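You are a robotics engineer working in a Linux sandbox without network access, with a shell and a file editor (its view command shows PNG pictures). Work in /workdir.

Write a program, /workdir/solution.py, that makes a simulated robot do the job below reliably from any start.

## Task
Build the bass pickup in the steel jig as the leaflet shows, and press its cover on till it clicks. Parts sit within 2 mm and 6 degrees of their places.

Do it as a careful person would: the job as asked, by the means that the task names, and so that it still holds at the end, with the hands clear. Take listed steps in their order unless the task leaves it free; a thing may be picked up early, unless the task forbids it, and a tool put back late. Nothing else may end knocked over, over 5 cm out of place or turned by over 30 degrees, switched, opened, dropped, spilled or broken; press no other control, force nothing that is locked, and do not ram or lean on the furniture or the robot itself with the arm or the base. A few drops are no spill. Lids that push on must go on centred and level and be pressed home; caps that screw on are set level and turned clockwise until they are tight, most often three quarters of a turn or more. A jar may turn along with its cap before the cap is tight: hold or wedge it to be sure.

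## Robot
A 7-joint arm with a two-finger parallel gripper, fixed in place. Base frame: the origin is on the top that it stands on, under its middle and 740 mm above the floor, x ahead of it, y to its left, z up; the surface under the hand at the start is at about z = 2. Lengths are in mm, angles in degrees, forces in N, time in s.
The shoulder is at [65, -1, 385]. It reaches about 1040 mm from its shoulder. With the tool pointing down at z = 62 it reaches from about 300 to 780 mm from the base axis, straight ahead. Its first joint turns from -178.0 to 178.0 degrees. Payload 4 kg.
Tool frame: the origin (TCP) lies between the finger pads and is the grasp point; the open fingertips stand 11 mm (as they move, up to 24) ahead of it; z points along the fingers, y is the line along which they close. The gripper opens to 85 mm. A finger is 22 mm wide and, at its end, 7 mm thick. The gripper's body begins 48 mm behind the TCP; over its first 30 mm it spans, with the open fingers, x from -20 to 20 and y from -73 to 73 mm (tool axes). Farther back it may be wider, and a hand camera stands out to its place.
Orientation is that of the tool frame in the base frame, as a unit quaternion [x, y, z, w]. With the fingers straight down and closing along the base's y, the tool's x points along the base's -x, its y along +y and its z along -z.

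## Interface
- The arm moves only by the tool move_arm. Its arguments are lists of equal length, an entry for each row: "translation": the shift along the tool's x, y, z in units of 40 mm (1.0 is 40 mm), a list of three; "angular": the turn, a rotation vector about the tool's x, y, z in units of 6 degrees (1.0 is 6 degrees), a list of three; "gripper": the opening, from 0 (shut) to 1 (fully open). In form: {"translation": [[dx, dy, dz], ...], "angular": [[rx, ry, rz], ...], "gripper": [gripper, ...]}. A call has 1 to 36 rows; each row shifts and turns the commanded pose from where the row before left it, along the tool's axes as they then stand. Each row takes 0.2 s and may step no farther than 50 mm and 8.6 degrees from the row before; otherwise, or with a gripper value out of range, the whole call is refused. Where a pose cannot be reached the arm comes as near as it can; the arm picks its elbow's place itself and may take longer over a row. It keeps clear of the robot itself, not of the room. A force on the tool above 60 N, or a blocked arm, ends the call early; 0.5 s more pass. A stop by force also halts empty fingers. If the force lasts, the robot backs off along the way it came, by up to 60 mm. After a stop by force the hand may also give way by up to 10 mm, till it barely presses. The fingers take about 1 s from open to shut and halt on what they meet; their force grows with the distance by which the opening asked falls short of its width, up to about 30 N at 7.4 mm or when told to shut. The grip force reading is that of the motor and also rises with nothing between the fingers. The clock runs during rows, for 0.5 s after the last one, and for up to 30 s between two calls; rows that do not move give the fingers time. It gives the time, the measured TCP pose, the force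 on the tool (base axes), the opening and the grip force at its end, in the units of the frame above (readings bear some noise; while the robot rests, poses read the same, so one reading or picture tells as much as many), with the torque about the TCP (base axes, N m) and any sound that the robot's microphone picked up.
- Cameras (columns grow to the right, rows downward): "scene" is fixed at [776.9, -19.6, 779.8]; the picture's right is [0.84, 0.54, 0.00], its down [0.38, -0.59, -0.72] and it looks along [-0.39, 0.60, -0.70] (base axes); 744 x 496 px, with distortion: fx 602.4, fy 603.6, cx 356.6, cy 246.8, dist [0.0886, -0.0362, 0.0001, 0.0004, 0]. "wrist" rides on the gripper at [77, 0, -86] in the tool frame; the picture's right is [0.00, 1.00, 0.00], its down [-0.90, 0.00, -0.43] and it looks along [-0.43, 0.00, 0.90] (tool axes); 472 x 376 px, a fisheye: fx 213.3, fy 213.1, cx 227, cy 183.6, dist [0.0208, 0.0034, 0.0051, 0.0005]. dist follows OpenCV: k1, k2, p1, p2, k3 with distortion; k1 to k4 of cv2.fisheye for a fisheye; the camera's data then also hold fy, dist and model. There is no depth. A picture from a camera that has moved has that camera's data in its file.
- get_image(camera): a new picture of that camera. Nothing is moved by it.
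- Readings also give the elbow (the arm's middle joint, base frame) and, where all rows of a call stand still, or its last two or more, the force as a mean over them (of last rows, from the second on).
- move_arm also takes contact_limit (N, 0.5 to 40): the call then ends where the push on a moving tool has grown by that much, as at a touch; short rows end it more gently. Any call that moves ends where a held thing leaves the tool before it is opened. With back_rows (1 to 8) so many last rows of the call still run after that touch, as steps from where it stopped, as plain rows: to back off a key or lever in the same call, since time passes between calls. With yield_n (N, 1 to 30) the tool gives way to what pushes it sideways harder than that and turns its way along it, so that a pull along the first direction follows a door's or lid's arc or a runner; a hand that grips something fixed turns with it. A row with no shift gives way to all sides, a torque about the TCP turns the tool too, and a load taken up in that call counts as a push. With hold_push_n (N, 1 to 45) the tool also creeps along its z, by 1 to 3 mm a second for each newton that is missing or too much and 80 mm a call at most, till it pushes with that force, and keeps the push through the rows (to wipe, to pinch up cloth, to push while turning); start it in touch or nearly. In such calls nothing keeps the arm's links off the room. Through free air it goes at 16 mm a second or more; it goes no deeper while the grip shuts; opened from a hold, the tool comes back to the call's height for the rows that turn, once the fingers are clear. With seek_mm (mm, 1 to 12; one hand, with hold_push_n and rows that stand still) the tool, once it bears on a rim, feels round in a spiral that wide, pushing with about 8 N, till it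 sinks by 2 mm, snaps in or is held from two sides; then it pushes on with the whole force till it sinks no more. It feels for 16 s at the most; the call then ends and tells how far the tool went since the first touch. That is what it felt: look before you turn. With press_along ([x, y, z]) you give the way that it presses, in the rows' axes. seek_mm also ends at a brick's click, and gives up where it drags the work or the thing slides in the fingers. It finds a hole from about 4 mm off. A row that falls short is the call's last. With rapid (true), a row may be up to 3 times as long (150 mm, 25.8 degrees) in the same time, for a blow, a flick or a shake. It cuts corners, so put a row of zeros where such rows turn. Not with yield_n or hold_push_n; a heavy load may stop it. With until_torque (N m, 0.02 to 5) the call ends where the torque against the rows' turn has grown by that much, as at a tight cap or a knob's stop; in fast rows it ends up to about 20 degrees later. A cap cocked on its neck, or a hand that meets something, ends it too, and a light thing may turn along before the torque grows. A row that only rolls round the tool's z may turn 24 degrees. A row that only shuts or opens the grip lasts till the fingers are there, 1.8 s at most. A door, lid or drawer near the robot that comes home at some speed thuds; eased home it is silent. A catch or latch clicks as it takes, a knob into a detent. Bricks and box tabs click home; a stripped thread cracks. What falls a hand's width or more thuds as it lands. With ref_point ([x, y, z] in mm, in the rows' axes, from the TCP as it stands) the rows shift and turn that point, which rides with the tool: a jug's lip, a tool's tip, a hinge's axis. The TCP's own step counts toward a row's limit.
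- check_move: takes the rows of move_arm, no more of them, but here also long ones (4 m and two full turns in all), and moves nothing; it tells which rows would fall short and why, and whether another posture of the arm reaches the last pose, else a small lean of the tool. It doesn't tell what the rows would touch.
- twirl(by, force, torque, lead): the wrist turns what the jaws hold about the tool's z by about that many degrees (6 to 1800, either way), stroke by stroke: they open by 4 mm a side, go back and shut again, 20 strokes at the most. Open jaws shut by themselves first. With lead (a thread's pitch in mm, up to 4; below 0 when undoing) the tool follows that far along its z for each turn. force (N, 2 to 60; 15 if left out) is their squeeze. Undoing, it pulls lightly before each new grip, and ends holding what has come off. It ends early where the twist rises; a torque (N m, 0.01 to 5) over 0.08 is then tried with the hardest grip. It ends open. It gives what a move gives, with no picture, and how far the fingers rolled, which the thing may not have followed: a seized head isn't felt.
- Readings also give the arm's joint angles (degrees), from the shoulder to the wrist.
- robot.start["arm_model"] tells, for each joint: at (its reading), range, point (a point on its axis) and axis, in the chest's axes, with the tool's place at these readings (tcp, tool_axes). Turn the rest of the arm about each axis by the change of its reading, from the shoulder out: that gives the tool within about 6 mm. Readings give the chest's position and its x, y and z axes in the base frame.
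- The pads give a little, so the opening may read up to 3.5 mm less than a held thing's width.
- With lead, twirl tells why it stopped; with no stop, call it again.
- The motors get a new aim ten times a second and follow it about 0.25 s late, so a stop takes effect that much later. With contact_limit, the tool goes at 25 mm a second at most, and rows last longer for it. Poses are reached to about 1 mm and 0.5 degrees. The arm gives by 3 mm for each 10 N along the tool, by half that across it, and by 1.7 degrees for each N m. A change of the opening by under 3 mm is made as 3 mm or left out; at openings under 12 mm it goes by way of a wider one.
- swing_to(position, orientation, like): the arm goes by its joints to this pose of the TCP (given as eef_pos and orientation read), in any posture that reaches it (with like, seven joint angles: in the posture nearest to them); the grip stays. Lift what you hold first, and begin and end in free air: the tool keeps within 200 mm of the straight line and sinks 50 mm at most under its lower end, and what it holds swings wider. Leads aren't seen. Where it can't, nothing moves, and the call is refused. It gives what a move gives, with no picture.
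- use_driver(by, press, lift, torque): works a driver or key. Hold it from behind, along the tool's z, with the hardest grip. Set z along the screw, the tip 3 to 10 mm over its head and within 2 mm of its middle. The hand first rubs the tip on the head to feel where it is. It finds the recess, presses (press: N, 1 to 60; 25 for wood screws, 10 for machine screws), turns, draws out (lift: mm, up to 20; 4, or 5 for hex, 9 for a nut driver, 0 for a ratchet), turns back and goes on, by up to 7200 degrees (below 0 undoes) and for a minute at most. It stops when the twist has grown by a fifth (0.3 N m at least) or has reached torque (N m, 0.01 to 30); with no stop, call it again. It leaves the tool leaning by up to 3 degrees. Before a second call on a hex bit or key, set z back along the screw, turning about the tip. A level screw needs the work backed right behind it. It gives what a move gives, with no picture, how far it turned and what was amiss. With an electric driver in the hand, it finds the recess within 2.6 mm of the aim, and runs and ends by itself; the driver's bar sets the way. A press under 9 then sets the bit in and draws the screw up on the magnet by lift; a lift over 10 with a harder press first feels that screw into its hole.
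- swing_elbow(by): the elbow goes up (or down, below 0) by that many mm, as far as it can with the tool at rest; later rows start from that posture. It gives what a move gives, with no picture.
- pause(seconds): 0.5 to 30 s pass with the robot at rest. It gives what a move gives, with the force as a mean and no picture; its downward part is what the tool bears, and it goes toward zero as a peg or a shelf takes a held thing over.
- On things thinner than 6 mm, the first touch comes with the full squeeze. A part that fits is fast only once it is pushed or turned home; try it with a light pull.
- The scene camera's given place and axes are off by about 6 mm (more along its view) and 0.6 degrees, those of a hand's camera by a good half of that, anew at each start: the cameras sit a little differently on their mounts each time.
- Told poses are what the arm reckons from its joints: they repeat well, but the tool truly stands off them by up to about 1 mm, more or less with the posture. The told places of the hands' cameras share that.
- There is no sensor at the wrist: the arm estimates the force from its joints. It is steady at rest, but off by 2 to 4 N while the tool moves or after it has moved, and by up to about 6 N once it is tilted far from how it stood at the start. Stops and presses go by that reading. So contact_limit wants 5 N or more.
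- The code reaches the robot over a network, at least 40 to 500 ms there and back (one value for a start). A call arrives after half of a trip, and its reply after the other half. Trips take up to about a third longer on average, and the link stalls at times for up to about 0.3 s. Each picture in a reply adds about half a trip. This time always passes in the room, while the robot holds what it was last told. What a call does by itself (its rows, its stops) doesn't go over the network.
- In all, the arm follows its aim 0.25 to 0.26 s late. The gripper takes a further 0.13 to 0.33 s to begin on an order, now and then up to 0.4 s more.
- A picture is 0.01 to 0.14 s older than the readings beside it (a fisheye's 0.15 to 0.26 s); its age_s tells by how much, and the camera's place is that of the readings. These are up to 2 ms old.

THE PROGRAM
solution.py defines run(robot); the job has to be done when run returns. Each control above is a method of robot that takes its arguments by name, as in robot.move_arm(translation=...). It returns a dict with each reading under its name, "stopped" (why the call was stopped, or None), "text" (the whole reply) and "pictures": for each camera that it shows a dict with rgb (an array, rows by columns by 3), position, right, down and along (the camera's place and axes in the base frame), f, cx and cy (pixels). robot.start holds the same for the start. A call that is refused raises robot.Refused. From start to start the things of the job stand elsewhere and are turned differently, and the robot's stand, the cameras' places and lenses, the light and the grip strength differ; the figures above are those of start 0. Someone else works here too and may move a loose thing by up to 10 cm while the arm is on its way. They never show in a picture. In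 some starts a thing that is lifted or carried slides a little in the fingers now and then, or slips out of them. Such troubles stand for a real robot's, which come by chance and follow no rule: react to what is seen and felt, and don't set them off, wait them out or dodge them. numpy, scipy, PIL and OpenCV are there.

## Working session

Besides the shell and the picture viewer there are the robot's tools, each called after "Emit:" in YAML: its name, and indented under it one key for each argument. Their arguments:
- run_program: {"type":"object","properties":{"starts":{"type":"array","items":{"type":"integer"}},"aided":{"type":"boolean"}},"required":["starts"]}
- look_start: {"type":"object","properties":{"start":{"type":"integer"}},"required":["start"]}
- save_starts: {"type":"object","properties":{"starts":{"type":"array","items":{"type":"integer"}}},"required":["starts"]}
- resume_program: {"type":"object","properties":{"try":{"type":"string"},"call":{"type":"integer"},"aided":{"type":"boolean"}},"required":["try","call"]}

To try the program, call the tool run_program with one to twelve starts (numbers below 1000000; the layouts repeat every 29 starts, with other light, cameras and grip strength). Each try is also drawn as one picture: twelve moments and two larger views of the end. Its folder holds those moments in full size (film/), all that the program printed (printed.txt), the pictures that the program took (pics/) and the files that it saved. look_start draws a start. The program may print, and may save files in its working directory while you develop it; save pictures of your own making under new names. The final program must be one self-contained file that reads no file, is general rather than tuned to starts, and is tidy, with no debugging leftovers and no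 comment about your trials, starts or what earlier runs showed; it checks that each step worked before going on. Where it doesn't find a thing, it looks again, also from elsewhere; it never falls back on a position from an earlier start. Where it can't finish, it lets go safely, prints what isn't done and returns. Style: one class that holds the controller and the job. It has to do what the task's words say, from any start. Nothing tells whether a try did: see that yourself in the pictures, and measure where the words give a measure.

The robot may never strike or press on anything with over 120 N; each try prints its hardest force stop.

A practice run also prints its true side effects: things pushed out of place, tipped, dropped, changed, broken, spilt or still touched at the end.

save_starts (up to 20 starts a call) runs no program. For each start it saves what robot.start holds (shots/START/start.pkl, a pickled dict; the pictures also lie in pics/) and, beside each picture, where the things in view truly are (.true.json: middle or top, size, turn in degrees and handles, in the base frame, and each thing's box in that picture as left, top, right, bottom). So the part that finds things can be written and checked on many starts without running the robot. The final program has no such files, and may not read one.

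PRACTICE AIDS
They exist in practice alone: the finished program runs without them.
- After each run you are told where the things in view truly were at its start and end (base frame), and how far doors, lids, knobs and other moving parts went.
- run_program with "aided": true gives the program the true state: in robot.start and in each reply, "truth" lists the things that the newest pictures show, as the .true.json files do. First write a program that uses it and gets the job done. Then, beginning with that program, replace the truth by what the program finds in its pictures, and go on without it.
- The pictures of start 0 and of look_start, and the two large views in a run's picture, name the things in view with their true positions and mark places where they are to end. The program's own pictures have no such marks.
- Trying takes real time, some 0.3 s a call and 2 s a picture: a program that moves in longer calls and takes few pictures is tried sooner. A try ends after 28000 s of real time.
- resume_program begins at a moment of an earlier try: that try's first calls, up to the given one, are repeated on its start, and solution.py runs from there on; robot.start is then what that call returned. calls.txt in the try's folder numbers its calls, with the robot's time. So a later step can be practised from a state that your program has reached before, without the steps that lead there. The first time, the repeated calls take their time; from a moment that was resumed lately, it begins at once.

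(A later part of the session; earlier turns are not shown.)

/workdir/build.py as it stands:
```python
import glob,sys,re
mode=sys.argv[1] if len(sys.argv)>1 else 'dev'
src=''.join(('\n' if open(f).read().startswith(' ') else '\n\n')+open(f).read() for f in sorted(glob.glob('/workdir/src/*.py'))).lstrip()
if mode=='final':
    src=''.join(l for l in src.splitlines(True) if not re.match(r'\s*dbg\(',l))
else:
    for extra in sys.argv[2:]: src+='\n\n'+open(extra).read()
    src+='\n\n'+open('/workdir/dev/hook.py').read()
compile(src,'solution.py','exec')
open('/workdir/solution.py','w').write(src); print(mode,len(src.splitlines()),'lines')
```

Emit:
run_program:
  starts: [150,151,152,153,154,155,156,157,158,159,160,161]

```text
start 150: the program ran to its end; ended at 420 s after 229 calls; force stops 0; side effects: none; picture: runs/032_start150/film.png
truly, at the start (base frame, mm): pickup jig middle [463.0, 473.0, 23.0], turned 127.0 degrees; bar magnet middle [295.0, 315.0, 21.0], turned 90.0 degrees; base plate middle [232.0, 485.0, 14.0], turned 176.0 degrees; wound coil middle [504.0, 654.0, 14.0], turned 143.0 degrees; wound coil middle [357.0, 669.0, 17.0], turned -32.0 degrees; pole piece middle [232.0, 265.0, 12.0], turned -153.0 degrees; pole piece middle [326.0, 530.0, 20.0], turned 107.0 degrees; pole piece middle [502.0, 337.0, 12.0], turned 90.0 degrees; pole piece middle [233.0, 340.0, 12.0], turned -3.0 degrees; pole piece middle [281.0, 402.0, 20.0], turned 21.0 degrees; pole piece middle [348.0, 567.0, 20.0], turned 64.0 degrees; pole piece middle [353.0, 421.0, 20.0], turned 175.0 degrees; pole piece middle [456.0, 602.0, 20.0], turned 115.0 degrees; bass pickup cover middle [246.0, 673.0, 18.0], turned 136.0 degrees; wax jar middle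 [499.0, 105.0, 25.0], turned 90.0 degrees; pick tin middle [422.0, 105.0, 30.0], turned 90.0 degrees
truly, at the end (base frame, mm): pickup jig middle [463.0, 473.0, 23.0], turned 127.0 degrees; base plate middle [464.0, 473.0, 34.0], turned -54.0 degrees; pole piece middle [456.0, 503.0, 38.0], turned -82.0 degrees; pole piece middle [472.0, 444.0, 38.0], turned 97.0 degrees; pole piece middle [478.0, 472.0, 38.0], turned 173.0 degrees; pole piece middle [449.0, 475.0, 38.0], turned -27.0 degrees; pole piece middle [489.0, 457.0, 38.0], turned 3.0 degrees; pole piece middle [466.0, 488.0, 38.0], turned 58.0 degrees; pole piece middle [438.0, 490.0, 38.0], turned -168.0 degrees; pole piece middle [461.0, 460.0, 38.0], turned 44.0 degrees; bass pickup cover middle [464.0, 473.0, 38.0], turned 127.0 degrees; blue job board middle [365.0, 480.0, 10.0], turned 90.0 degrees; polish bottle middle [430.0, 180.0, 52.0], turned 90.0 degrees; fret oil bottle middle [499.0, 180.0, 43.0], turned 90.0 degrees; pick tin middle [422.0, 105.0, 30.0], turned 90.0 degrees; wax jar middle [499.0, 105.0, 25.0], turned 90.0 degrees
The pickup is built and its cover has clicked.

start 151: the program ran to its end; ended at 393 s after 230 calls; force stops 0; side effects: none; picture: runs/032_start151/film.png
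truly, at the start (base frame, mm): pickup jig middle [395.0, 480.0, 23.0], turned 90.0 degrees; bar magnet middle [295.0, 315.0, 21.0], turned 90.0 degrees; base plate middle [421.0, 274.0, 22.0], turned -89.0 degrees; wound coil middle [476.0, 592.0, 17.0], turned -166.0 degrees; wound coil middle [406.0, 667.0, 17.0], turned -142.0 degrees; pole piece middle [386.0, 353.0, 20.0], turned 2.0 degrees; pole piece middle [226.0, 396.0, 12.0], turned -146.0 degrees; pole piece middle [255.0, 257.0, 20.0], turned -163.0 degrees; pole piece middle [461.0, 466.0, 20.0], turned 112.0 degrees; pole piece middle [227.0, 482.0, 12.0], turned 106.0 degrees; pole piece middle [361.0, 361.0, 20.0], turned -143.0 degrees; pole piece middle [503.0, 439.0, 12.0], turned 119.0 degrees; pole piece middle [297.0, 382.0, 20.0], turned 4.0 degrees; bass pickup cover middle [279.0, 639.0, 18.0], turned -178.0 degrees; leaflet middle [-103.0, 575.0, 133.0], turned 78.0 degrees; blue job board middle [365.0, 480.0, 10.0], turned 90.0 degrees
truly, at the end (base frame, mm): pickup jig middle [395.0, 480.0, 23.0], turned 90.0 degrees; base plate middle [396.0, 481.0, 34.0], turned -90.0 degrees; pole piece middle [385.0, 510.0, 38.0], turned 16.0 degrees; pole piece middle [407.0, 490.0, 38.0], turned -121.0 degrees; pole piece middle [385.0, 471.0, 38.0], turned -69.0 degrees; pole piece middle [385.0, 490.0, 38.0], turned 138.0 degrees; pole piece middle [407.0, 453.0, 38.0], turned 91.0 degrees; pole piece middle [407.0, 510.0, 38.0], turned -76.0 degrees; pole piece middle [407.0, 471.0, 38.0], turned 165.0 degrees; pole piece middle [385.0, 453.0, 38.0], turned -32.0 degrees; bass pickup cover middle [396.0, 481.0, 38.0], turned -90.0 degrees; blue job board middle [365.0, 480.0, 10.0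], turned 90.0 degrees; polish bottle middle [430.0, 180.0, 52.0], turned 90.0 degrees; fret oil bottle middle [499.0, 180.0, 43.0], turned 90.0 degrees; pick tin middle [422.0, 105.0, 30.0], turned 90.0 degrees; orange duster middle [280.0, 118.0, 22.0], its own corners [[231.0, 86.0, 1.0], [205.0, 158.0, 3.0], [325.0, 88.0, 31.0], [345.0, 45.0, 1.0]], 20% lying open
The pickup is built and its cover has clicked.

start 152: the program ran to its end; ended at 575 s after 322 calls; force stops 0; side effects: none; picture: runs/032_start152/film.png
truly, at the start (base frame, mm): pickup jig middle [435.0, 418.0, 23.0], turned 78.0 degrees; bar magnet middle [245.0, 265.0, 21.0], turned 90.0 degrees; base plate middle [210.0, 414.0, 21.0], turned -11.0 degrees; wound coil middle [446.0, 643.0, 12.0], turned 90.0 degrees; wound coil middle [188.0, 571.0, 14.0], turned 105.0 degrees; pole piece middle [427.0, 306.0, 20.0], turned -39.0 degrees; pole piece middle [231.0, 196.0, 20.0], turned -64.0 degrees; pole piece middle [390.0, 535.0, 20.0], turned 59.0 degrees; pole piece middle [369.0, 171.0, 12.0], turned 67.0 degrees; pole piece middle [302.0, 303.0, 20.0], turned 157.0 degrees; pole piece middle [209.0, 329.0, 20.0], turned -114.0 degrees; pole piece middle [177.0, 326.0, 12.0], turned -121.0 degrees; pole piece middle [177.0, 493.0, 12.0], turned 134.0 degrees; bass pickup cover middle [326.0, 611.0, 18.0], turned 86.0 degrees; leaflet middle [-66.0, 448.0, 133.0], turned 91.0 degrees; blue job board middle [315.0, 430.0, 10.0], turned 90.0 degrees
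truly, at the end (base frame, mm): pickup jig middle [437.0, 418.0, 23.0], turned 79.0 degrees; base plate middle [439.0, 418.0, 33.0], turned 79.0 degrees; pole piece middle [431.0, 430.0, 38.0], turned -6.0 degrees; pole piece middle [449.0, 407.0, 36.0], turned -90.0 degrees; pole piece middle [452.0, 425.0, 35.0], turned -4.0 degrees; pole piece middle [444.0, 388.0, 36.0], turned -70.0 degrees; pole piece middle [424.0, 393.0, 39.0], turned 167.0 degrees; pole piece middle [435.0, 448.0, 38.0], turned -106.0 degrees; pole piece middle [456.0, 444.0, 35.0], turned -44.0 degrees; pole piece middle [428.0, 411.0, 39.0], turned 138.0 degrees; bass pickup cover middle [440.0, 418.0, 38.0], turned 80.0 degrees; blue job board middle [315.0, 430.0, 10.0], turned 90.0 degrees; fret oil bottle middle [449.0, 130.0, 43.0], turned 90.0 degrees; polish bottle middle [380.0, 130.0, 52.0], turned 90.0 degrees; wax jar middle [449.0, 55.0, 25.0], turned 90.0 degrees; pick tin middle [372.0, 55.0, 30.0], turned 90.0 degrees
Setback: stopped in row 5: the held thing left the tool; the commanded pose is now the measured one.
Setback: the fingers missed the pole.
The pickup is built and its cover has clicked.

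start 153: the program ran to its end; ended at 520 s after 284 calls; force stops 0; side effects: none; picture: runs/032_start153/film.png
truly, at the start (base frame, mm): pickup jig middle [445.0, 480.0, 23.0], turned 90.0 degrees; bar magnet middle [345.0, 315.0, 21.0], turned 90.0 degrees; base plate middle [312.0, 464.0, 21.0], turned 2.0 degrees; wound coil middle [548.0, 560.0, 14.0], turned 6.0 degrees; wound coil middle [529.0, 703.0, 17.0], turned -147.0 degrees; pole piece middle [421.0, 379.0, 20.0], turned -66.0 degrees; pole piece middle [380.0, 372.0, 20.0], turned -111.0 degrees; pole piece middle [286.0, 377.0, 12.0], turned -27.0 degrees; pole piece middle [545.0, 420.0, 7.0], turned -90.0 degrees; pole piece middle [424.0, 341.0, 20.0], turned -94.0 degrees; pole piece middle [310.0, 587.0, 20.0], turned 71.0 degrees; pole piece middle [459.0, 232.0, 7.0], turned 0.0 degrees; pole piece middle [474.0, 326.0, 20.0], turned -73.0 degrees; bass pickup cover middle [340.0, 669.0, 18.0], turned 25.0 degrees; leaflet middle [29.0, 570.0, 133.0], turned 96.0 degrees; blue job board middle [415.0, 480.0, 10.0], turned 90.0 degrees
truly, at the end (base frame, mm): pickup jig middle [445.0, 480.0, 23.0], turned 90.0 degrees; base plate middle [445.0, 481.0, 34.0], turned 90.0 degrees; pole piece middle [434.0, 471.0, 38.0], turned -53.0 degrees; pole piece middle [456.0, 452.0, 38.0], turned -124.0 degrees; pole piece middle [434.0, 452.0, 38.0], turned -54.0 degrees; pole piece middle [435.0, 509.0, 38.0], turned -117.0 degrees; pole piece middle [435.0, 490.0, 38.0], turned -44.0 degrees; pole piece middle [456.0, 490.0, 38.0], turned 109.0 degrees; pole piece middle [456.0, 509.0, 38.0], turned -173.0 degrees; pole piece middle [456.0, 471.0, 38.0],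 turned -13.0 degrees; bass pickup cover middle [445.0, 481.0, 38.0], turned 90.0 degrees; blue job board middle [415.0, 480.0, 10.0], turned 90.0 degrees; polish bottle middle [480.0, 180.0, 52.0], turned 90.0 degrees; fret oil bottle middle [549.0, 180.0, 43.0], turned 90.0 degrees; pick tin middle [472.0, 105.0, 30.0], turned 90.0 degrees; orange duster middle [330.0, 118.0, 22.0], its own corners [[281.0, 86.0, 1.0], [255.0, 158.0, 3.0], [375.0, 88.0, 31.0], [395.0, 45.0, 1.0]], 20% lying open
The pickup is built and its cover has clicked.

start 154: the program ran to its end; ended at 483 s after 245 calls; force stops 0; side effects: none; picture: runs/032_start154/film.png
truly, at the start (base frame, mm): pickup jig middle [345.0, 480.0, 23.0], turned 90.0 degrees; bar magnet middle [245.0, 315.0, 21.0], turned 90.0 degrees; base plate middle [206.0, 507.0, 22.0], turned 48.0 degrees; wound coil middle [429.0, 700.0, 17.0], turned -66.0 degrees; wound coil middle [449.0, 597.0, 14.0], turned 56.0 degrees; pole piece middle [327.0, 358.0, 20.0], turned -123.0 degrees; pole piece middle [385.0, 230.0, 12.0], turned 160.0 degrees; pole piece middle [394.0, 375.0, 20.0], turned -169.0 degrees; pole piece middle [330.0, 580.0, 20.0], turned -76.0 degrees; pole piece middle [306.0, 312.0, 20.0], turned 173.0 degrees; pole piece middle [207.0, 377.0, 20.0], turned 137.0 degrees; pole piece middle [216.0, 232.0, 12.0], turned 103.0 degrees; pole piece middle [245.0, 629.0, 20.0], turned 80.0 degrees; bass pickup cover middle [182.0, 670.0, 16.0], turned -121.0 degrees; leaflet middle [-54.0, 520.0, 133.0], turned 91.0 degrees
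truly, at the end (base frame, mm): pickup jig middle [345.0, 480.0, 23.0], turned 90.0 degrees; base plate middle [345.0, 481.0, 34.0], turned 90.0 degrees; pole piece middle [356.0, 491.0, 38.0], turned -96.0 degrees; pole piece middle [334.0, 452.0, 38.0], turned 134.0 degrees; pole piece middle [355.0, 472.0, 38.0], turned -171.0 degrees; pole piece middle [356.0, 510.0, 38.0], turned -103.0 degrees; pole piece middle [356.0, 453.0, 38.0], turned -150.0 degrees; pole piece middle [334.0, 471.0, 38.0], turned 165.0 degrees; pole piece middle [334.0, 491.0, 38.0], turned 94.0 degrees; pole piece middle [334.0, 509.0, 38.0], turned 67.0 degrees; bass pickup cover middle [345.0, 481.0, 38.0], turned -90.0 degrees; blue job board middle [315.0, 480.0, 10.0], turned 90.0 degrees; polish bottle middle [380.0, 180.0, 52.0], turned 90.0 degrees; fret oil bottle middle [449.0, 180.0, 43.0], turned 90.0 degrees; pick tin middle [372.0, 105.0, 30.0], turned 90.0 degrees; leaflet middle [-54.0, 520.0, 133.0], turned 91.0 degrees
The pickup is built and its cover has clicked.

start 155: the program ran to its end; ended at 495 s after 270 calls; force stops 0; side effects: none; picture: runs/032_start155/film.png
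truly, at the start (base frame, mm): pickup jig middle [445.0, 480.0, 23.0], turned 90.0 degrees; bar magnet middle [345.0, 315.0, 21.0], turned 90.0 degrees; base plate middle [288.0, 527.0, 19.0], turned 158.0 degrees; wound coil middle [522.0, 650.0, 17.0], turned -57.0 degrees; wound coil middle [302.0, 690.0, 17.0], turned -114.0 degrees; pole piece middle [554.0, 356.0, 12.0], turned -97.0 degrees; pole piece middle [546.0, 499.0, 7.0], turned -91.0 degrees; pole piece middle [447.0, 324.0, 20.0], turned -24.0 degrees; pole piece middle [520.0, 432.0, 20.0], turned -145.0 degrees; pole piece middle [543.0, 303.0, 12.0], turned -8.0 degrees; pole piece middle [317.0, 390.0, 20.0], turned 163.0 degrees; pole piece middle [378.0, 553.0, 20.0], turned -104.0 degrees; pole piece middle [407.0, 265.0, 20.0], turned -158.0 degrees; bass pickup cover middle [438.0, 663.0, 18.0], turned -106.0 degrees; leaflet middle [-40.0, 584.0, 133.0], turned 80.0 degrees
truly, at the end (base frame, mm): pickup jig middle [445.0, 480.0, 23.0], turned 90.0 degrees; base plate middle [445.0, 481.0, 34.0], turned 90.0 degrees; pole piece middle [456.0, 509.0, 38.0], turned -126.0 degrees; pole piece middle [456.0, 452.0, 38.0], turned -53.0 degrees; pole piece middle [456.0, 471.0, 38.0], turned -36.0 degrees; pole piece middle [435.0, 490.0, 38.0], turned -111.0 degrees; pole piece middle [456.0, 490.0, 38.0], turned -11.0 degrees; pole piece middle [434.0, 509.0, 38.0], turned 160.0 degrees; pole piece middle [435.0, 471.0, 38.0], turned -77.0 degrees; pole piece middle [435.0, 452.0, 38.0], turned -120.0 degrees; bass pickup cover middle [445.0, 481.0, 38.0], turned -90.0 degrees; blue job board middle [415.0, 480.0, 10.0], turned 90.0 degrees; polish bottle middle [480.0, 180.0, 52.0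], turned 90.0 degrees; fret oil bottle middle [549.0, 180.0, 43.0], turned 90.0 degrees; pick tin middle [472.0, 105.0, 30.0], turned 90.0 degrees; orange duster middle [330.0, 118.0, 22.0], its own corners [[281.0, 86.0, 1.0], [255.0, 158.0, 3.0], [375.0, 88.0, 31.0], [395.0, 45.0, 1.0]], 20% lying open
Setback: stopped in row 5: the held thing left the tool; the commanded pose is now the measured one.
The pickup is built and its cover has clicked.

start 156: the program ran to its end; ended at 502 s after 273 calls; force stops 0; side effects: none; picture: runs/032_start156/film.png
truly, at the start (base frame, mm): pickup jig middle [466.0, 462.0, 23.0], turned -3.0 degrees; bar magnet middle [295.0, 365.0, 21.0], turned 90.0 degrees; base plate middle [246.0, 524.0, 18.0], turned 84.0 degrees; wound coil middle [478.0, 733.0, 17.0], turned 43.0 degrees; wound coil middle [395.0, 695.0, 17.0], turned 90.0 degrees; pole piece middle [456.0, 572.0, 20.0], turned -112.0 degrees; pole piece middle [427.0, 549.0, 20.0], turned -150.0 degrees; pole piece middle [339.0, 388.0, 20.0], turned -85.0 degrees; pole piece middle [500.0, 542.0, 12.0], turned 19.0 degrees; pole piece middle [234.0, 430.0, 7.0], turned 90.0 degrees; pole piece middle [235.0, 370.0, 7.0], turned -90.0 degrees; pole piece middle [334.0, 437.0, 20.0], turned 133.0 degrees; pole piece middle [451.0, 317.0, 21.0], turned 92.0 degrees; bass pickup cover middle [304.0, 629.0, 18.0], turned 4.0 degrees; leaflet middle [-126.0, 643.0, 133.0], turned 77.0 degrees
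truly, at the end (base frame, mm): pickup jig middle [467.0, 463.0, 23.0], turned -2.0 degrees; base plate middle [466.0, 463.0, 34.0], turned -2.0 degrees; pole piece middle [457.0, 475.0, 38.0], turned -97.0 degrees; pole piece middle [476.0, 452.0, 38.0], turned 164.0 degrees; pole piece middle [457.0, 453.0, 38.0], turned -141.0 degrees; pole piece middle [438.0, 454.0, 38.0], turned 30.0 degrees; pole piece middle [495.0, 452.0, 38.0], turned -18.0 degrees; pole piece middle [496.0, 473.0, 38.0], turned 174.0 degrees; pole piece middle [438.0, 475.0, 38.0], turned 147.0 degrees; pole piece middle [476.0, 474.0, 38.0], turned 119.0 degrees; bass pickup cover middle [466.0, 463.0, 38.0], turned -2.0 degrees; blue job board middle [365.0, 530.0, 10.0], turned 90.0 degrees; polish bottle middle [430.0, 230.0, 52.0], turned 90.0 degrees; fret oil bottle middle [499.0, 230.0, 43.0], turned 90.0 degrees; wax jar middle [499.0, 155.0, 25.0], turned 90.0 degrees; orange duster middle [280.0, 168.0, 22.0], its own corners [[231.0, 136.0, 1.0], [205.0, 208.0, 3.0], [325.0, 138.0, 31.0], [345.0, 95.0, 1.0]], 20% lying open
The pickup is built and its cover has clicked.

start 157: the program ran to its end; ended at 433 s after 241 calls; force stops 0; side effects: none; picture: runs/032_start157/film.png
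truly, at the start (base frame, mm): pickup jig middle [421.0, 519.0, 23.0], turned 90.0 degrees; bar magnet middle [345.0, 365.0, 21.0], turned 90.0 degrees; base plate middle [292.0, 523.0, 18.0], turned -29.0 degrees; wound coil middle [311.0, 618.0, 17.0], turned -2.0 degrees; wound coil middle [490.0, 674.0, 17.0], turned -169.0 degrees; pole piece middle [525.0, 599.0, 20.0], turned -171.0 degrees; pole piece middle [504.0, 271.0, 12.0], turned -92.0 degrees; pole piece middle [559.0, 284.0, 12.0], turned -123.0 degrees; pole piece middle [554.0, 541.0, 12.0], turned 170.0 degrees; pole piece middle [447.0, 288.0, 12.0], turned -110.0 degrees; pole piece middle [283.0, 408.0, 12.0], turned 41.0 degrees; pole piece middle [397.0, 385.0, 20.0], turned 25.0 degrees; pole piece middle [527.0, 479.0, 20.0], turned -141.0 degrees; bass pickup cover middle [288.0, 718.0, 17.0], turned 37.0 degrees; pick tin middle [472.0, 155.0, 30.0], turned 90.0 degrees; polish bottle middle [480.0, 230.0, 52.0], turned 90.0 degrees
truly, at the end (base frame, mm): pickup jig middle [422.0, 520.0, 23.0], turned 91.0 degrees; base plate middle [422.0, 519.0, 34.0], turned -89.0 degrees; pole piece middle [411.0, 510.0, 38.0], turned -131.0 degrees; pole piece middle [432.0, 548.0, 38.0], turned -73.0 degrees; pole piece middle [411.0, 529.0, 38.0], turned -99.0 degrees; pole piece middle [432.0, 510.0, 38.0], turned -162.0 degrees; pole piece middle [411.0, 548.0, 38.0], turned -155.0 degrees; pole piece middle [432.0, 491.0, 38.0], turned 33.0 degrees; pole piece middle [411.0, 491.0, 38.0], turned 1.0 degrees; pole piece middle [432.0, 529.0, 38.0], turned -98.0 degrees; bass pickup cover middle [422.0, 519.0, 38.0], turned 90.0 degrees; blue job board middle [415.0, 530.0, 10.0],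 turned 90.0 degrees; polish bottle middle [480.0, 230.0, 52.0], turned 90.0 degrees; fret oil bottle middle [549.0, 230.0, 43.0], turned 90.0 degrees; orange duster middle [330.0, 168.0, 22.0], its own corners [[281.0, 136.0, 1.0], [255.0, 208.0, 3.0], [375.0, 138.0, 31.0], [395.0, 95.0, 1.0]], 20% lying open; pick tin middle [472.0, 155.0, 30.0], turned 90.0 degrees
The pickup is built and its cover has clicked.

start 158: the program ran to its end; ended at 436 s after 240 calls; force stops 0; side effects: none; picture: runs/032_start158/film.png
truly, at the start (base frame, mm): pickup jig middle [348.0, 611.0, 23.0], turned -89.0 degrees; bar magnet middle [245.0, 415.0, 21.0], turned 90.0 degrees; base plate middle [258.0, 589.0, 23.0], turned -95.0 degrees; wound coil middle [449.0, 516.0, 9.0], turned -99.0 degrees; wound coil middle [419.0, 673.0, 17.0], turned -97.0 degrees; pole piece middle [356.0, 332.0, 7.0], turned 180.0 degrees; pole piece middle [182.0, 560.0, 12.0], turned 45.0 degrees; pole piece middle [203.0, 459.0, 20.0], turned -7.0 degrees; pole piece middle [176.0, 658.0, 12.0], turned 35.0 degrees; pole piece middle [215.0, 490.0, 20.0], turned 50.0 degrees; pole piece middle [287.0, 471.0, 20.0], turned -35.0 degrees; pole piece middle [186.0, 355.0, 12.0], turned -81.0 degrees; pole piece middle [329.0, 725.0, 20.0], turned 177.0 degrees; bass pickup cover middle [323.0, 781.0, 18.0], turned -166.0 degrees; blue job board middle [315.0, 580.0, 10.0], turned 90.0 degrees; leaflet middle [-148.0, 685.0, 133.0], turned 100.0 degrees
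truly, at the end (base frame, mm): pickup jig middle [348.0, 611.0, 23.0], turned -89.0 degrees; base plate middle [349.0, 612.0, 34.0], turned -89.0 degrees; pole piece middle [338.0, 640.0, 38.0], turned -130.0 degrees; pole piece middle [338.0, 602.0, 38.0], turned 31.0 degrees; pole piece middle [338.0, 621.0, 38.0], turned -23.0 degrees; pole piece middle [360.0, 602.0, 38.0], turned 36.0 degrees; pole piece middle [339.0, 584.0, 38.0], turned 4.0 degrees; pole piece middle [360.0, 621.0, 38.0], turned -13.0 degrees; pole piece middle [360.0, 584.0, 38.0], turned -24.0 degrees; pole piece middle [360.0, 640.0, 38.0], turned -176.0 degrees; bass pickup cover middle [349.0, 612.0, 38.0], turned -89.0 degrees; blue job board middle [315.0, 580.0, 10.0], turned 90.0 degrees; polish bottle middle [380.0, 280.0, 52.0], turned 90.0 degrees; fret oil bottle middle [449.0, 280.0, 43.0], turned 90.0 degrees; maple caddy middle [315.0, 958.0, 13.0], turned 90.0 degrees; pick tin middle [372.0, 205.0, 30.0], turned 90.0 degrees
The pickup is built and its cover has clicked.

start 159: the program ran to its end; ended at 442 s after 245 calls; force stops 0; side effects: none; picture: runs/032_start159/film.png
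truly, at the start (base frame, mm): pickup jig middle [395.0, 430.0, 23.0], turned 90.0 degrees; bar magnet middle [295.0, 265.0, 21.0], turned 90.0 degrees; base plate middle [268.0, 443.0, 24.0], turned 52.0 degrees; wound coil middle [307.0, 557.0, 17.0], turned -2.0 degrees; wound coil middle [287.0, 646.0, 17.0], turned -144.0 degrees; pole piece middle [504.0, 258.0, 12.0], turned -135.0 degrees; pole piece middle [331.0, 311.0, 20.0], turned 57.0 degrees; pole piece middle [501.0, 645.0, 12.0], turned -143.0 degrees; pole piece middle [254.0, 297.0, 20.0], turned -126.0 degrees; pole piece middle [378.0, 298.0, 20.0], turned -15.0 degrees; pole piece middle [456.0, 313.0, 20.0], turned -132.0 degrees; pole piece middle [278.0, 180.0, 7.0], turned 180.0 degrees; pole piece middle [321.0, 173.0, 12.0], turned -84.0 degrees; bass pickup cover middle [497.0, 381.0, 16.0], turned -128.0 degrees; blue job board middle [365.0, 430.0, 10.0], turned 90.0 degrees; leaflet middle [-44.0, 555.0, 133.0], turned 78.0 degrees
truly, at the end (base frame, mm): pickup jig middle [395.0, 430.0, 23.0], turned 90.0 degrees; base plate middle [395.0, 431.0, 34.0], turned 90.0 degrees; pole piece middle [406.0, 402.0, 38.0], turned -123.0 degrees; pole piece middle [406.0, 421.0, 38.0], turned 103.0 degrees; pole piece middle [384.0, 402.0, 38.0], turned 147.0 degrees; pole piece middle [406.0, 459.0, 38.0], turned -73.0 degrees; pole piece middle [384.0, 421.0, 38.0], turned -25.0 degrees; pole piece middle [406.0, 440.0, 38.0], turned -74.0 degrees; pole piece middle [385.0, 459.0, 38.0], turned -117.0 degrees; pole piece middle [384.0, 440.0, 38.0], turned -98.0 degrees; bass pickup cover middle [395.0, 431.0, 38.0], turned -90.0 degrees; blue job board middle [365.0, 430.0, 10.0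], turned 90.0 degrees; polish bottle middle [430.0, 130.0, 52.0], turned 90.0 degrees; fret oil bottle middle [499.0, 130.0, 43.0], turned 90.0 degrees; pick tin middle [422.0, 55.0, 30.0], turned 90.0 degrees; orange duster middle [280.0, 68.0, 22.0], its own corners [[231.0, 36.0, 1.0], [205.0, 108.0, 3.0], [325.0, 38.0, 31.0], [345.0, -5.0, 1.0]], 20% lying open
The pickup is built and its cover has clicked.

start 160: the program ran to its end; ended at 478 s after 240 calls; force stops 0; side effects: none; picture: runs/032_start160/film.png
truly, at the start (base frame, mm): pickup jig middle [395.0, 530.0, 23.0], turned 90.0 degrees; bar magnet middle [295.0, 365.0, 21.0], turned 90.0 degrees; base plate middle [283.0, 530.0, 24.0], turned 90.0 degrees; wound coil middle [497.0, 631.0, 12.0], turned -89.0 degrees; wound coil middle [369.0, 653.0, 17.0], turned -12.0 degrees; pole piece middle [474.0, 513.0, 20.0], turned -164.0 degrees; pole piece middle [336.0, 516.0, 20.0], turned -26.0 degrees; pole piece middle [419.0, 415.0, 20.0], turned -39.0 degrees; pole piece middle [503.0, 411.0, 12.0], turned 55.0 degrees; pole piece middle [226.0, 447.0, 12.0], turned -37.0 degrees; pole piece middle [354.0, 272.0, 12.0], turned -107.0 degrees; pole piece middle [316.0, 452.0, 20.0], turned 9.0 degrees; pole piece middle [307.0, 424.0, 20.0], turned -104.0 degrees; bass pickup cover middle [262.0, 690.0, 18.0], turned 159.0 degrees; leaflet middle [-74.0, 601.0, 133.0], turned 104.0 degrees
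truly, at the end (base frame, mm): pickup jig middle [395.0, 531.0, 23.0], turned 90.0 degrees; base plate middle [396.0, 531.0, 34.0], turned 90.0 degrees; pole piece middle [385.0, 540.0, 38.0], turned -159.0 degrees; pole piece middle [407.0, 541.0, 38.0], turned 43.0 degrees; pole piece middle [385.0, 559.0, 38.0], turned -31.0 degrees; pole piece middle [407.0, 522.0, 38.0], turned 111.0 degrees; pole piece middle [385.0, 503.0, 38.0], turned -94.0 degrees; pole piece middle [406.0, 560.0, 38.0], turned -85.0 degrees; pole piece middle [385.0, 522.0, 38.0], turned 20.0 degrees; pole piece middle [407.0, 503.0, 38.0], turned -108.0 degrees; bass pickup cover middle [396.0, 531.0, 38.0], turned 90.0 degrees; blue job board middle [365.0, 530.0, 10.0], turned 90.0 degrees; polish bottle middle [430.0, 230.0, 52.0], turned 90.0 degrees; fret oil bottle middle [499.0, 230.0, 43.0], turned 90.0 degrees; pick tin middle [422.0, 155.0, 30.0], turned 90.0 degrees; maple caddy middle [365.0, 908.0, 13.0], turned 90.0 degrees
The pickup is built and its cover has clicked.

start 161: the program ran to its end; ended at 450 s after 241 calls; force stops 0; side effects: none; picture: runs/032_start161/film.png
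truly, at the start (base frame, mm): pickup jig middle [412.0, 559.0, 23.0], turned -52.0 degrees; bar magnet middle [245.0, 415.0, 21.0], turned 90.0 degrees; base plate middle [288.0, 543.0, 16.0], turned -89.0 degrees; wound coil middle [376.0, 681.0, 17.0], turned 20.0 degrees; wound coil middle [194.0, 575.0, 16.0], turned 50.0 degrees; pole piece middle [227.0, 329.0, 12.0], turned 138.0 degrees; pole piece middle [179.0, 479.0, 12.0], turned -100.0 degrees; pole piece middle [431.0, 747.0, 20.0], turned 73.0 degrees; pole piece middle [177.0, 393.0, 12.0], turned -45.0 degrees; pole piece middle [176.0, 664.0, 12.0], turned -93.0 degrees; pole piece middle [389.0, 321.0, 12.0], turned 3.0 degrees; pole piece middle [325.0, 449.0, 20.0], turned -86.0 degrees; pole piece middle [449.0, 421.0, 12.0], turned -136.0 degrees; bass pickup cover middle [290.0, 760.0, 18.0], turned -159.0 degrees; polish bottle middle [380.0, 280.0, 52.0], turned 90.0 degrees; fret oil bottle middle [449.0, 280.0, 43.0], turned 90.0 degrees
truly, at the end (base frame, mm): pickup jig middle [413.0, 560.0, 23.0], turned -52.0 degrees; base plate middle [413.0, 560.0, 34.0], turned -52.0 degrees; pole piece middle [398.0, 561.0, 38.0], turned -150.0 degrees; pole piece middle [422.0, 531.0, 38.0], turned -111.0 degrees; pole piece middle [403.0, 589.0, 38.0], turned 115.0 degrees; pole piece middle [439.0, 544.0, 38.0], turned -51.0 degrees; pole piece middle [427.0, 559.0, 38.0], turned -36.0 degrees; pole piece middle [387.0, 576.0, 38.0], turned 82.0 degrees; pole piece middle [415.0, 574.0, 38.0], turned -21.0 degrees; pole piece middle [410.0, 546.0, 38.0], turned -131.0 degrees; bass pickup cover middle [413.0, 560.0, 38.0], turned -52.0 degrees; blue job board middle [315.0, 580.0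, 10.0], turned 90.0 degrees; polish bottle middle [380.0, 280.0, 52.0], turned 90.0 degrees; fret oil bottle middle [449.0, 280.0, 43.0], turned 90.0 degrees; pick tin middle [372.0, 205.0, 30.0], turned 90.0 degrees; wax jar middle [449.0, 205.0, 25.0], turned 90.0 degrees
The pickup is built and its cover has clicked.
```

View /workdir/runs/032_start152/film.png

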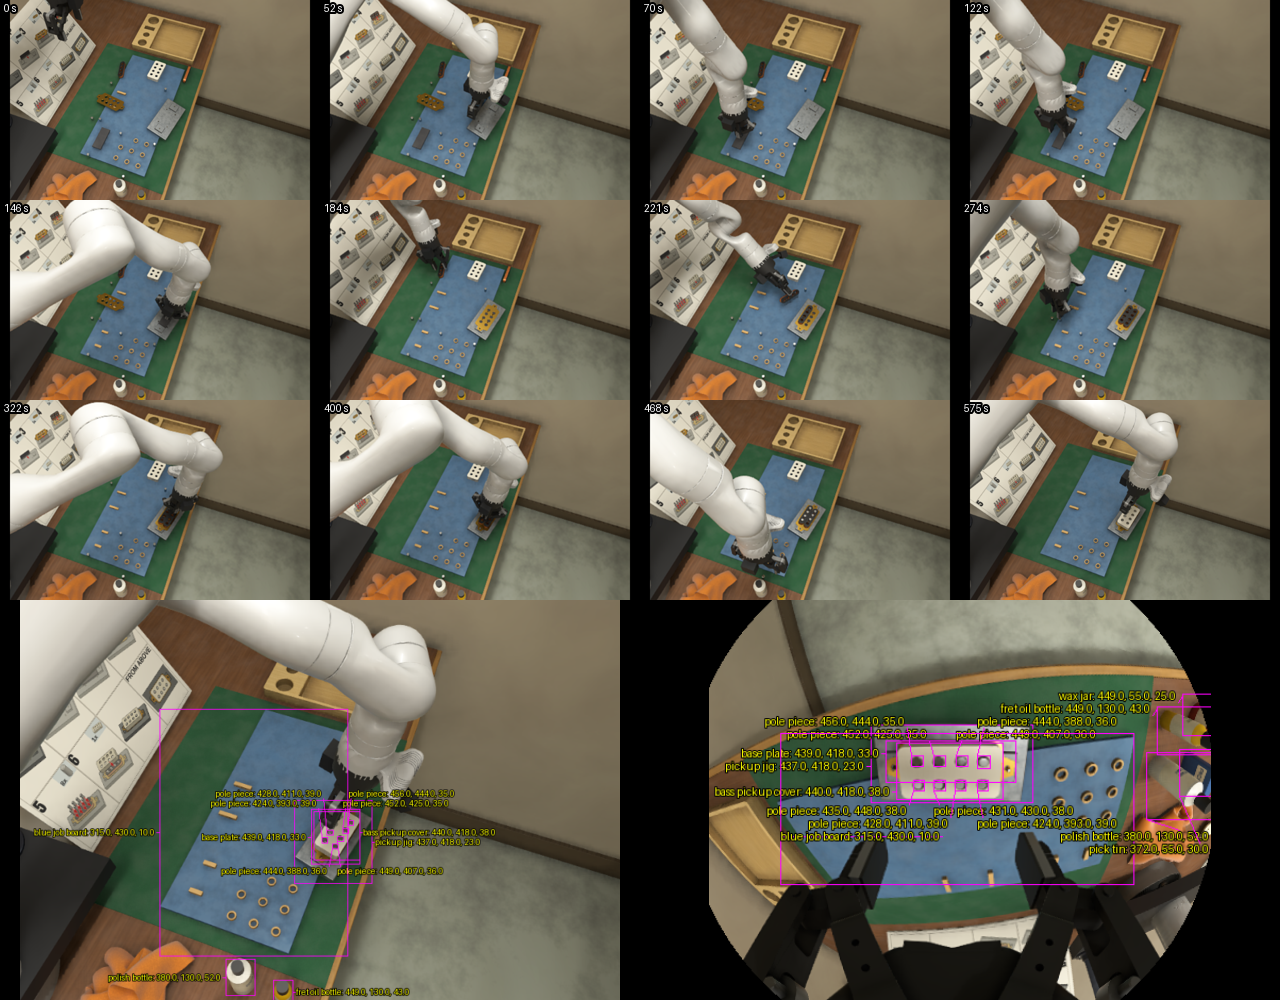

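View /workdir/runs/032_start155/film.png

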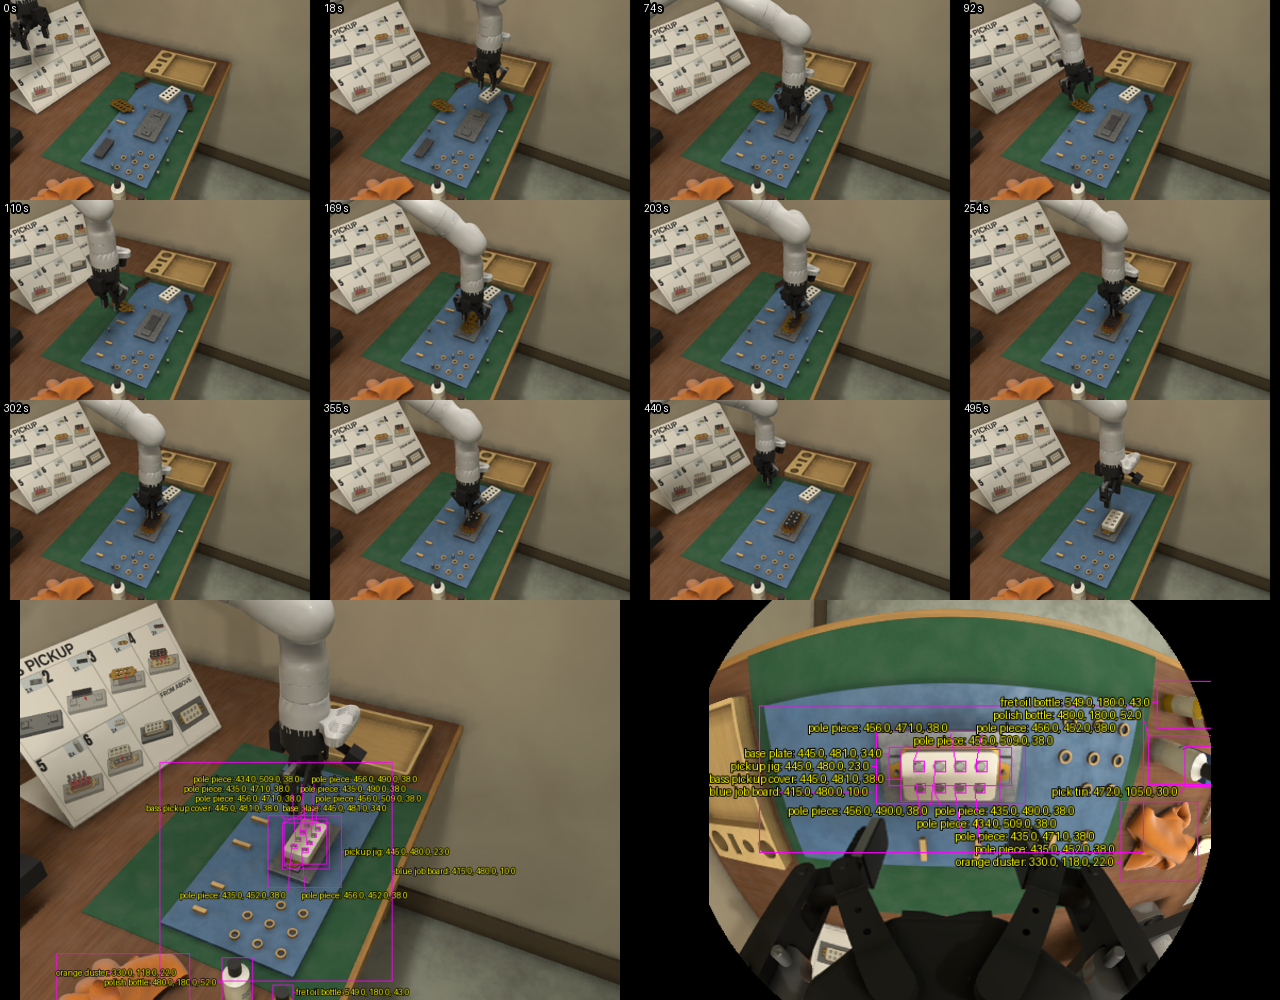

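```bash
cd /workdir; ls runs/032_start152; ls runs/032_start152/film; grep -c "" runs/032_start152/calls.txt; head -5 runs/032_start152/calls.txt | cut -c1-300; grep -il "snap" runs/032_*/calls.txt | wc -l; grep -i "thud\|left the" runs/032_*/calls.txt | cut -c1-250
```

```text
calls.txt
film
film.png
pics
printed.txt
solution.py
00_0s.png
01_52s.png
02_70s.png
03_122s.png
04_146s.png
05_184s.png
06_221s.png
07_274s.png
08_322s.png
09_400s.png
10_468s.png
11_575s.png
322
1 3.5 s move_arm
2 4.6 s pause
3 4.7 s get_image
4 6.3 s move_arm
5 7.4 s pause
0
```

```bash
cd /workdir
python build.py dev
```

```text
dev 1642 lines
```

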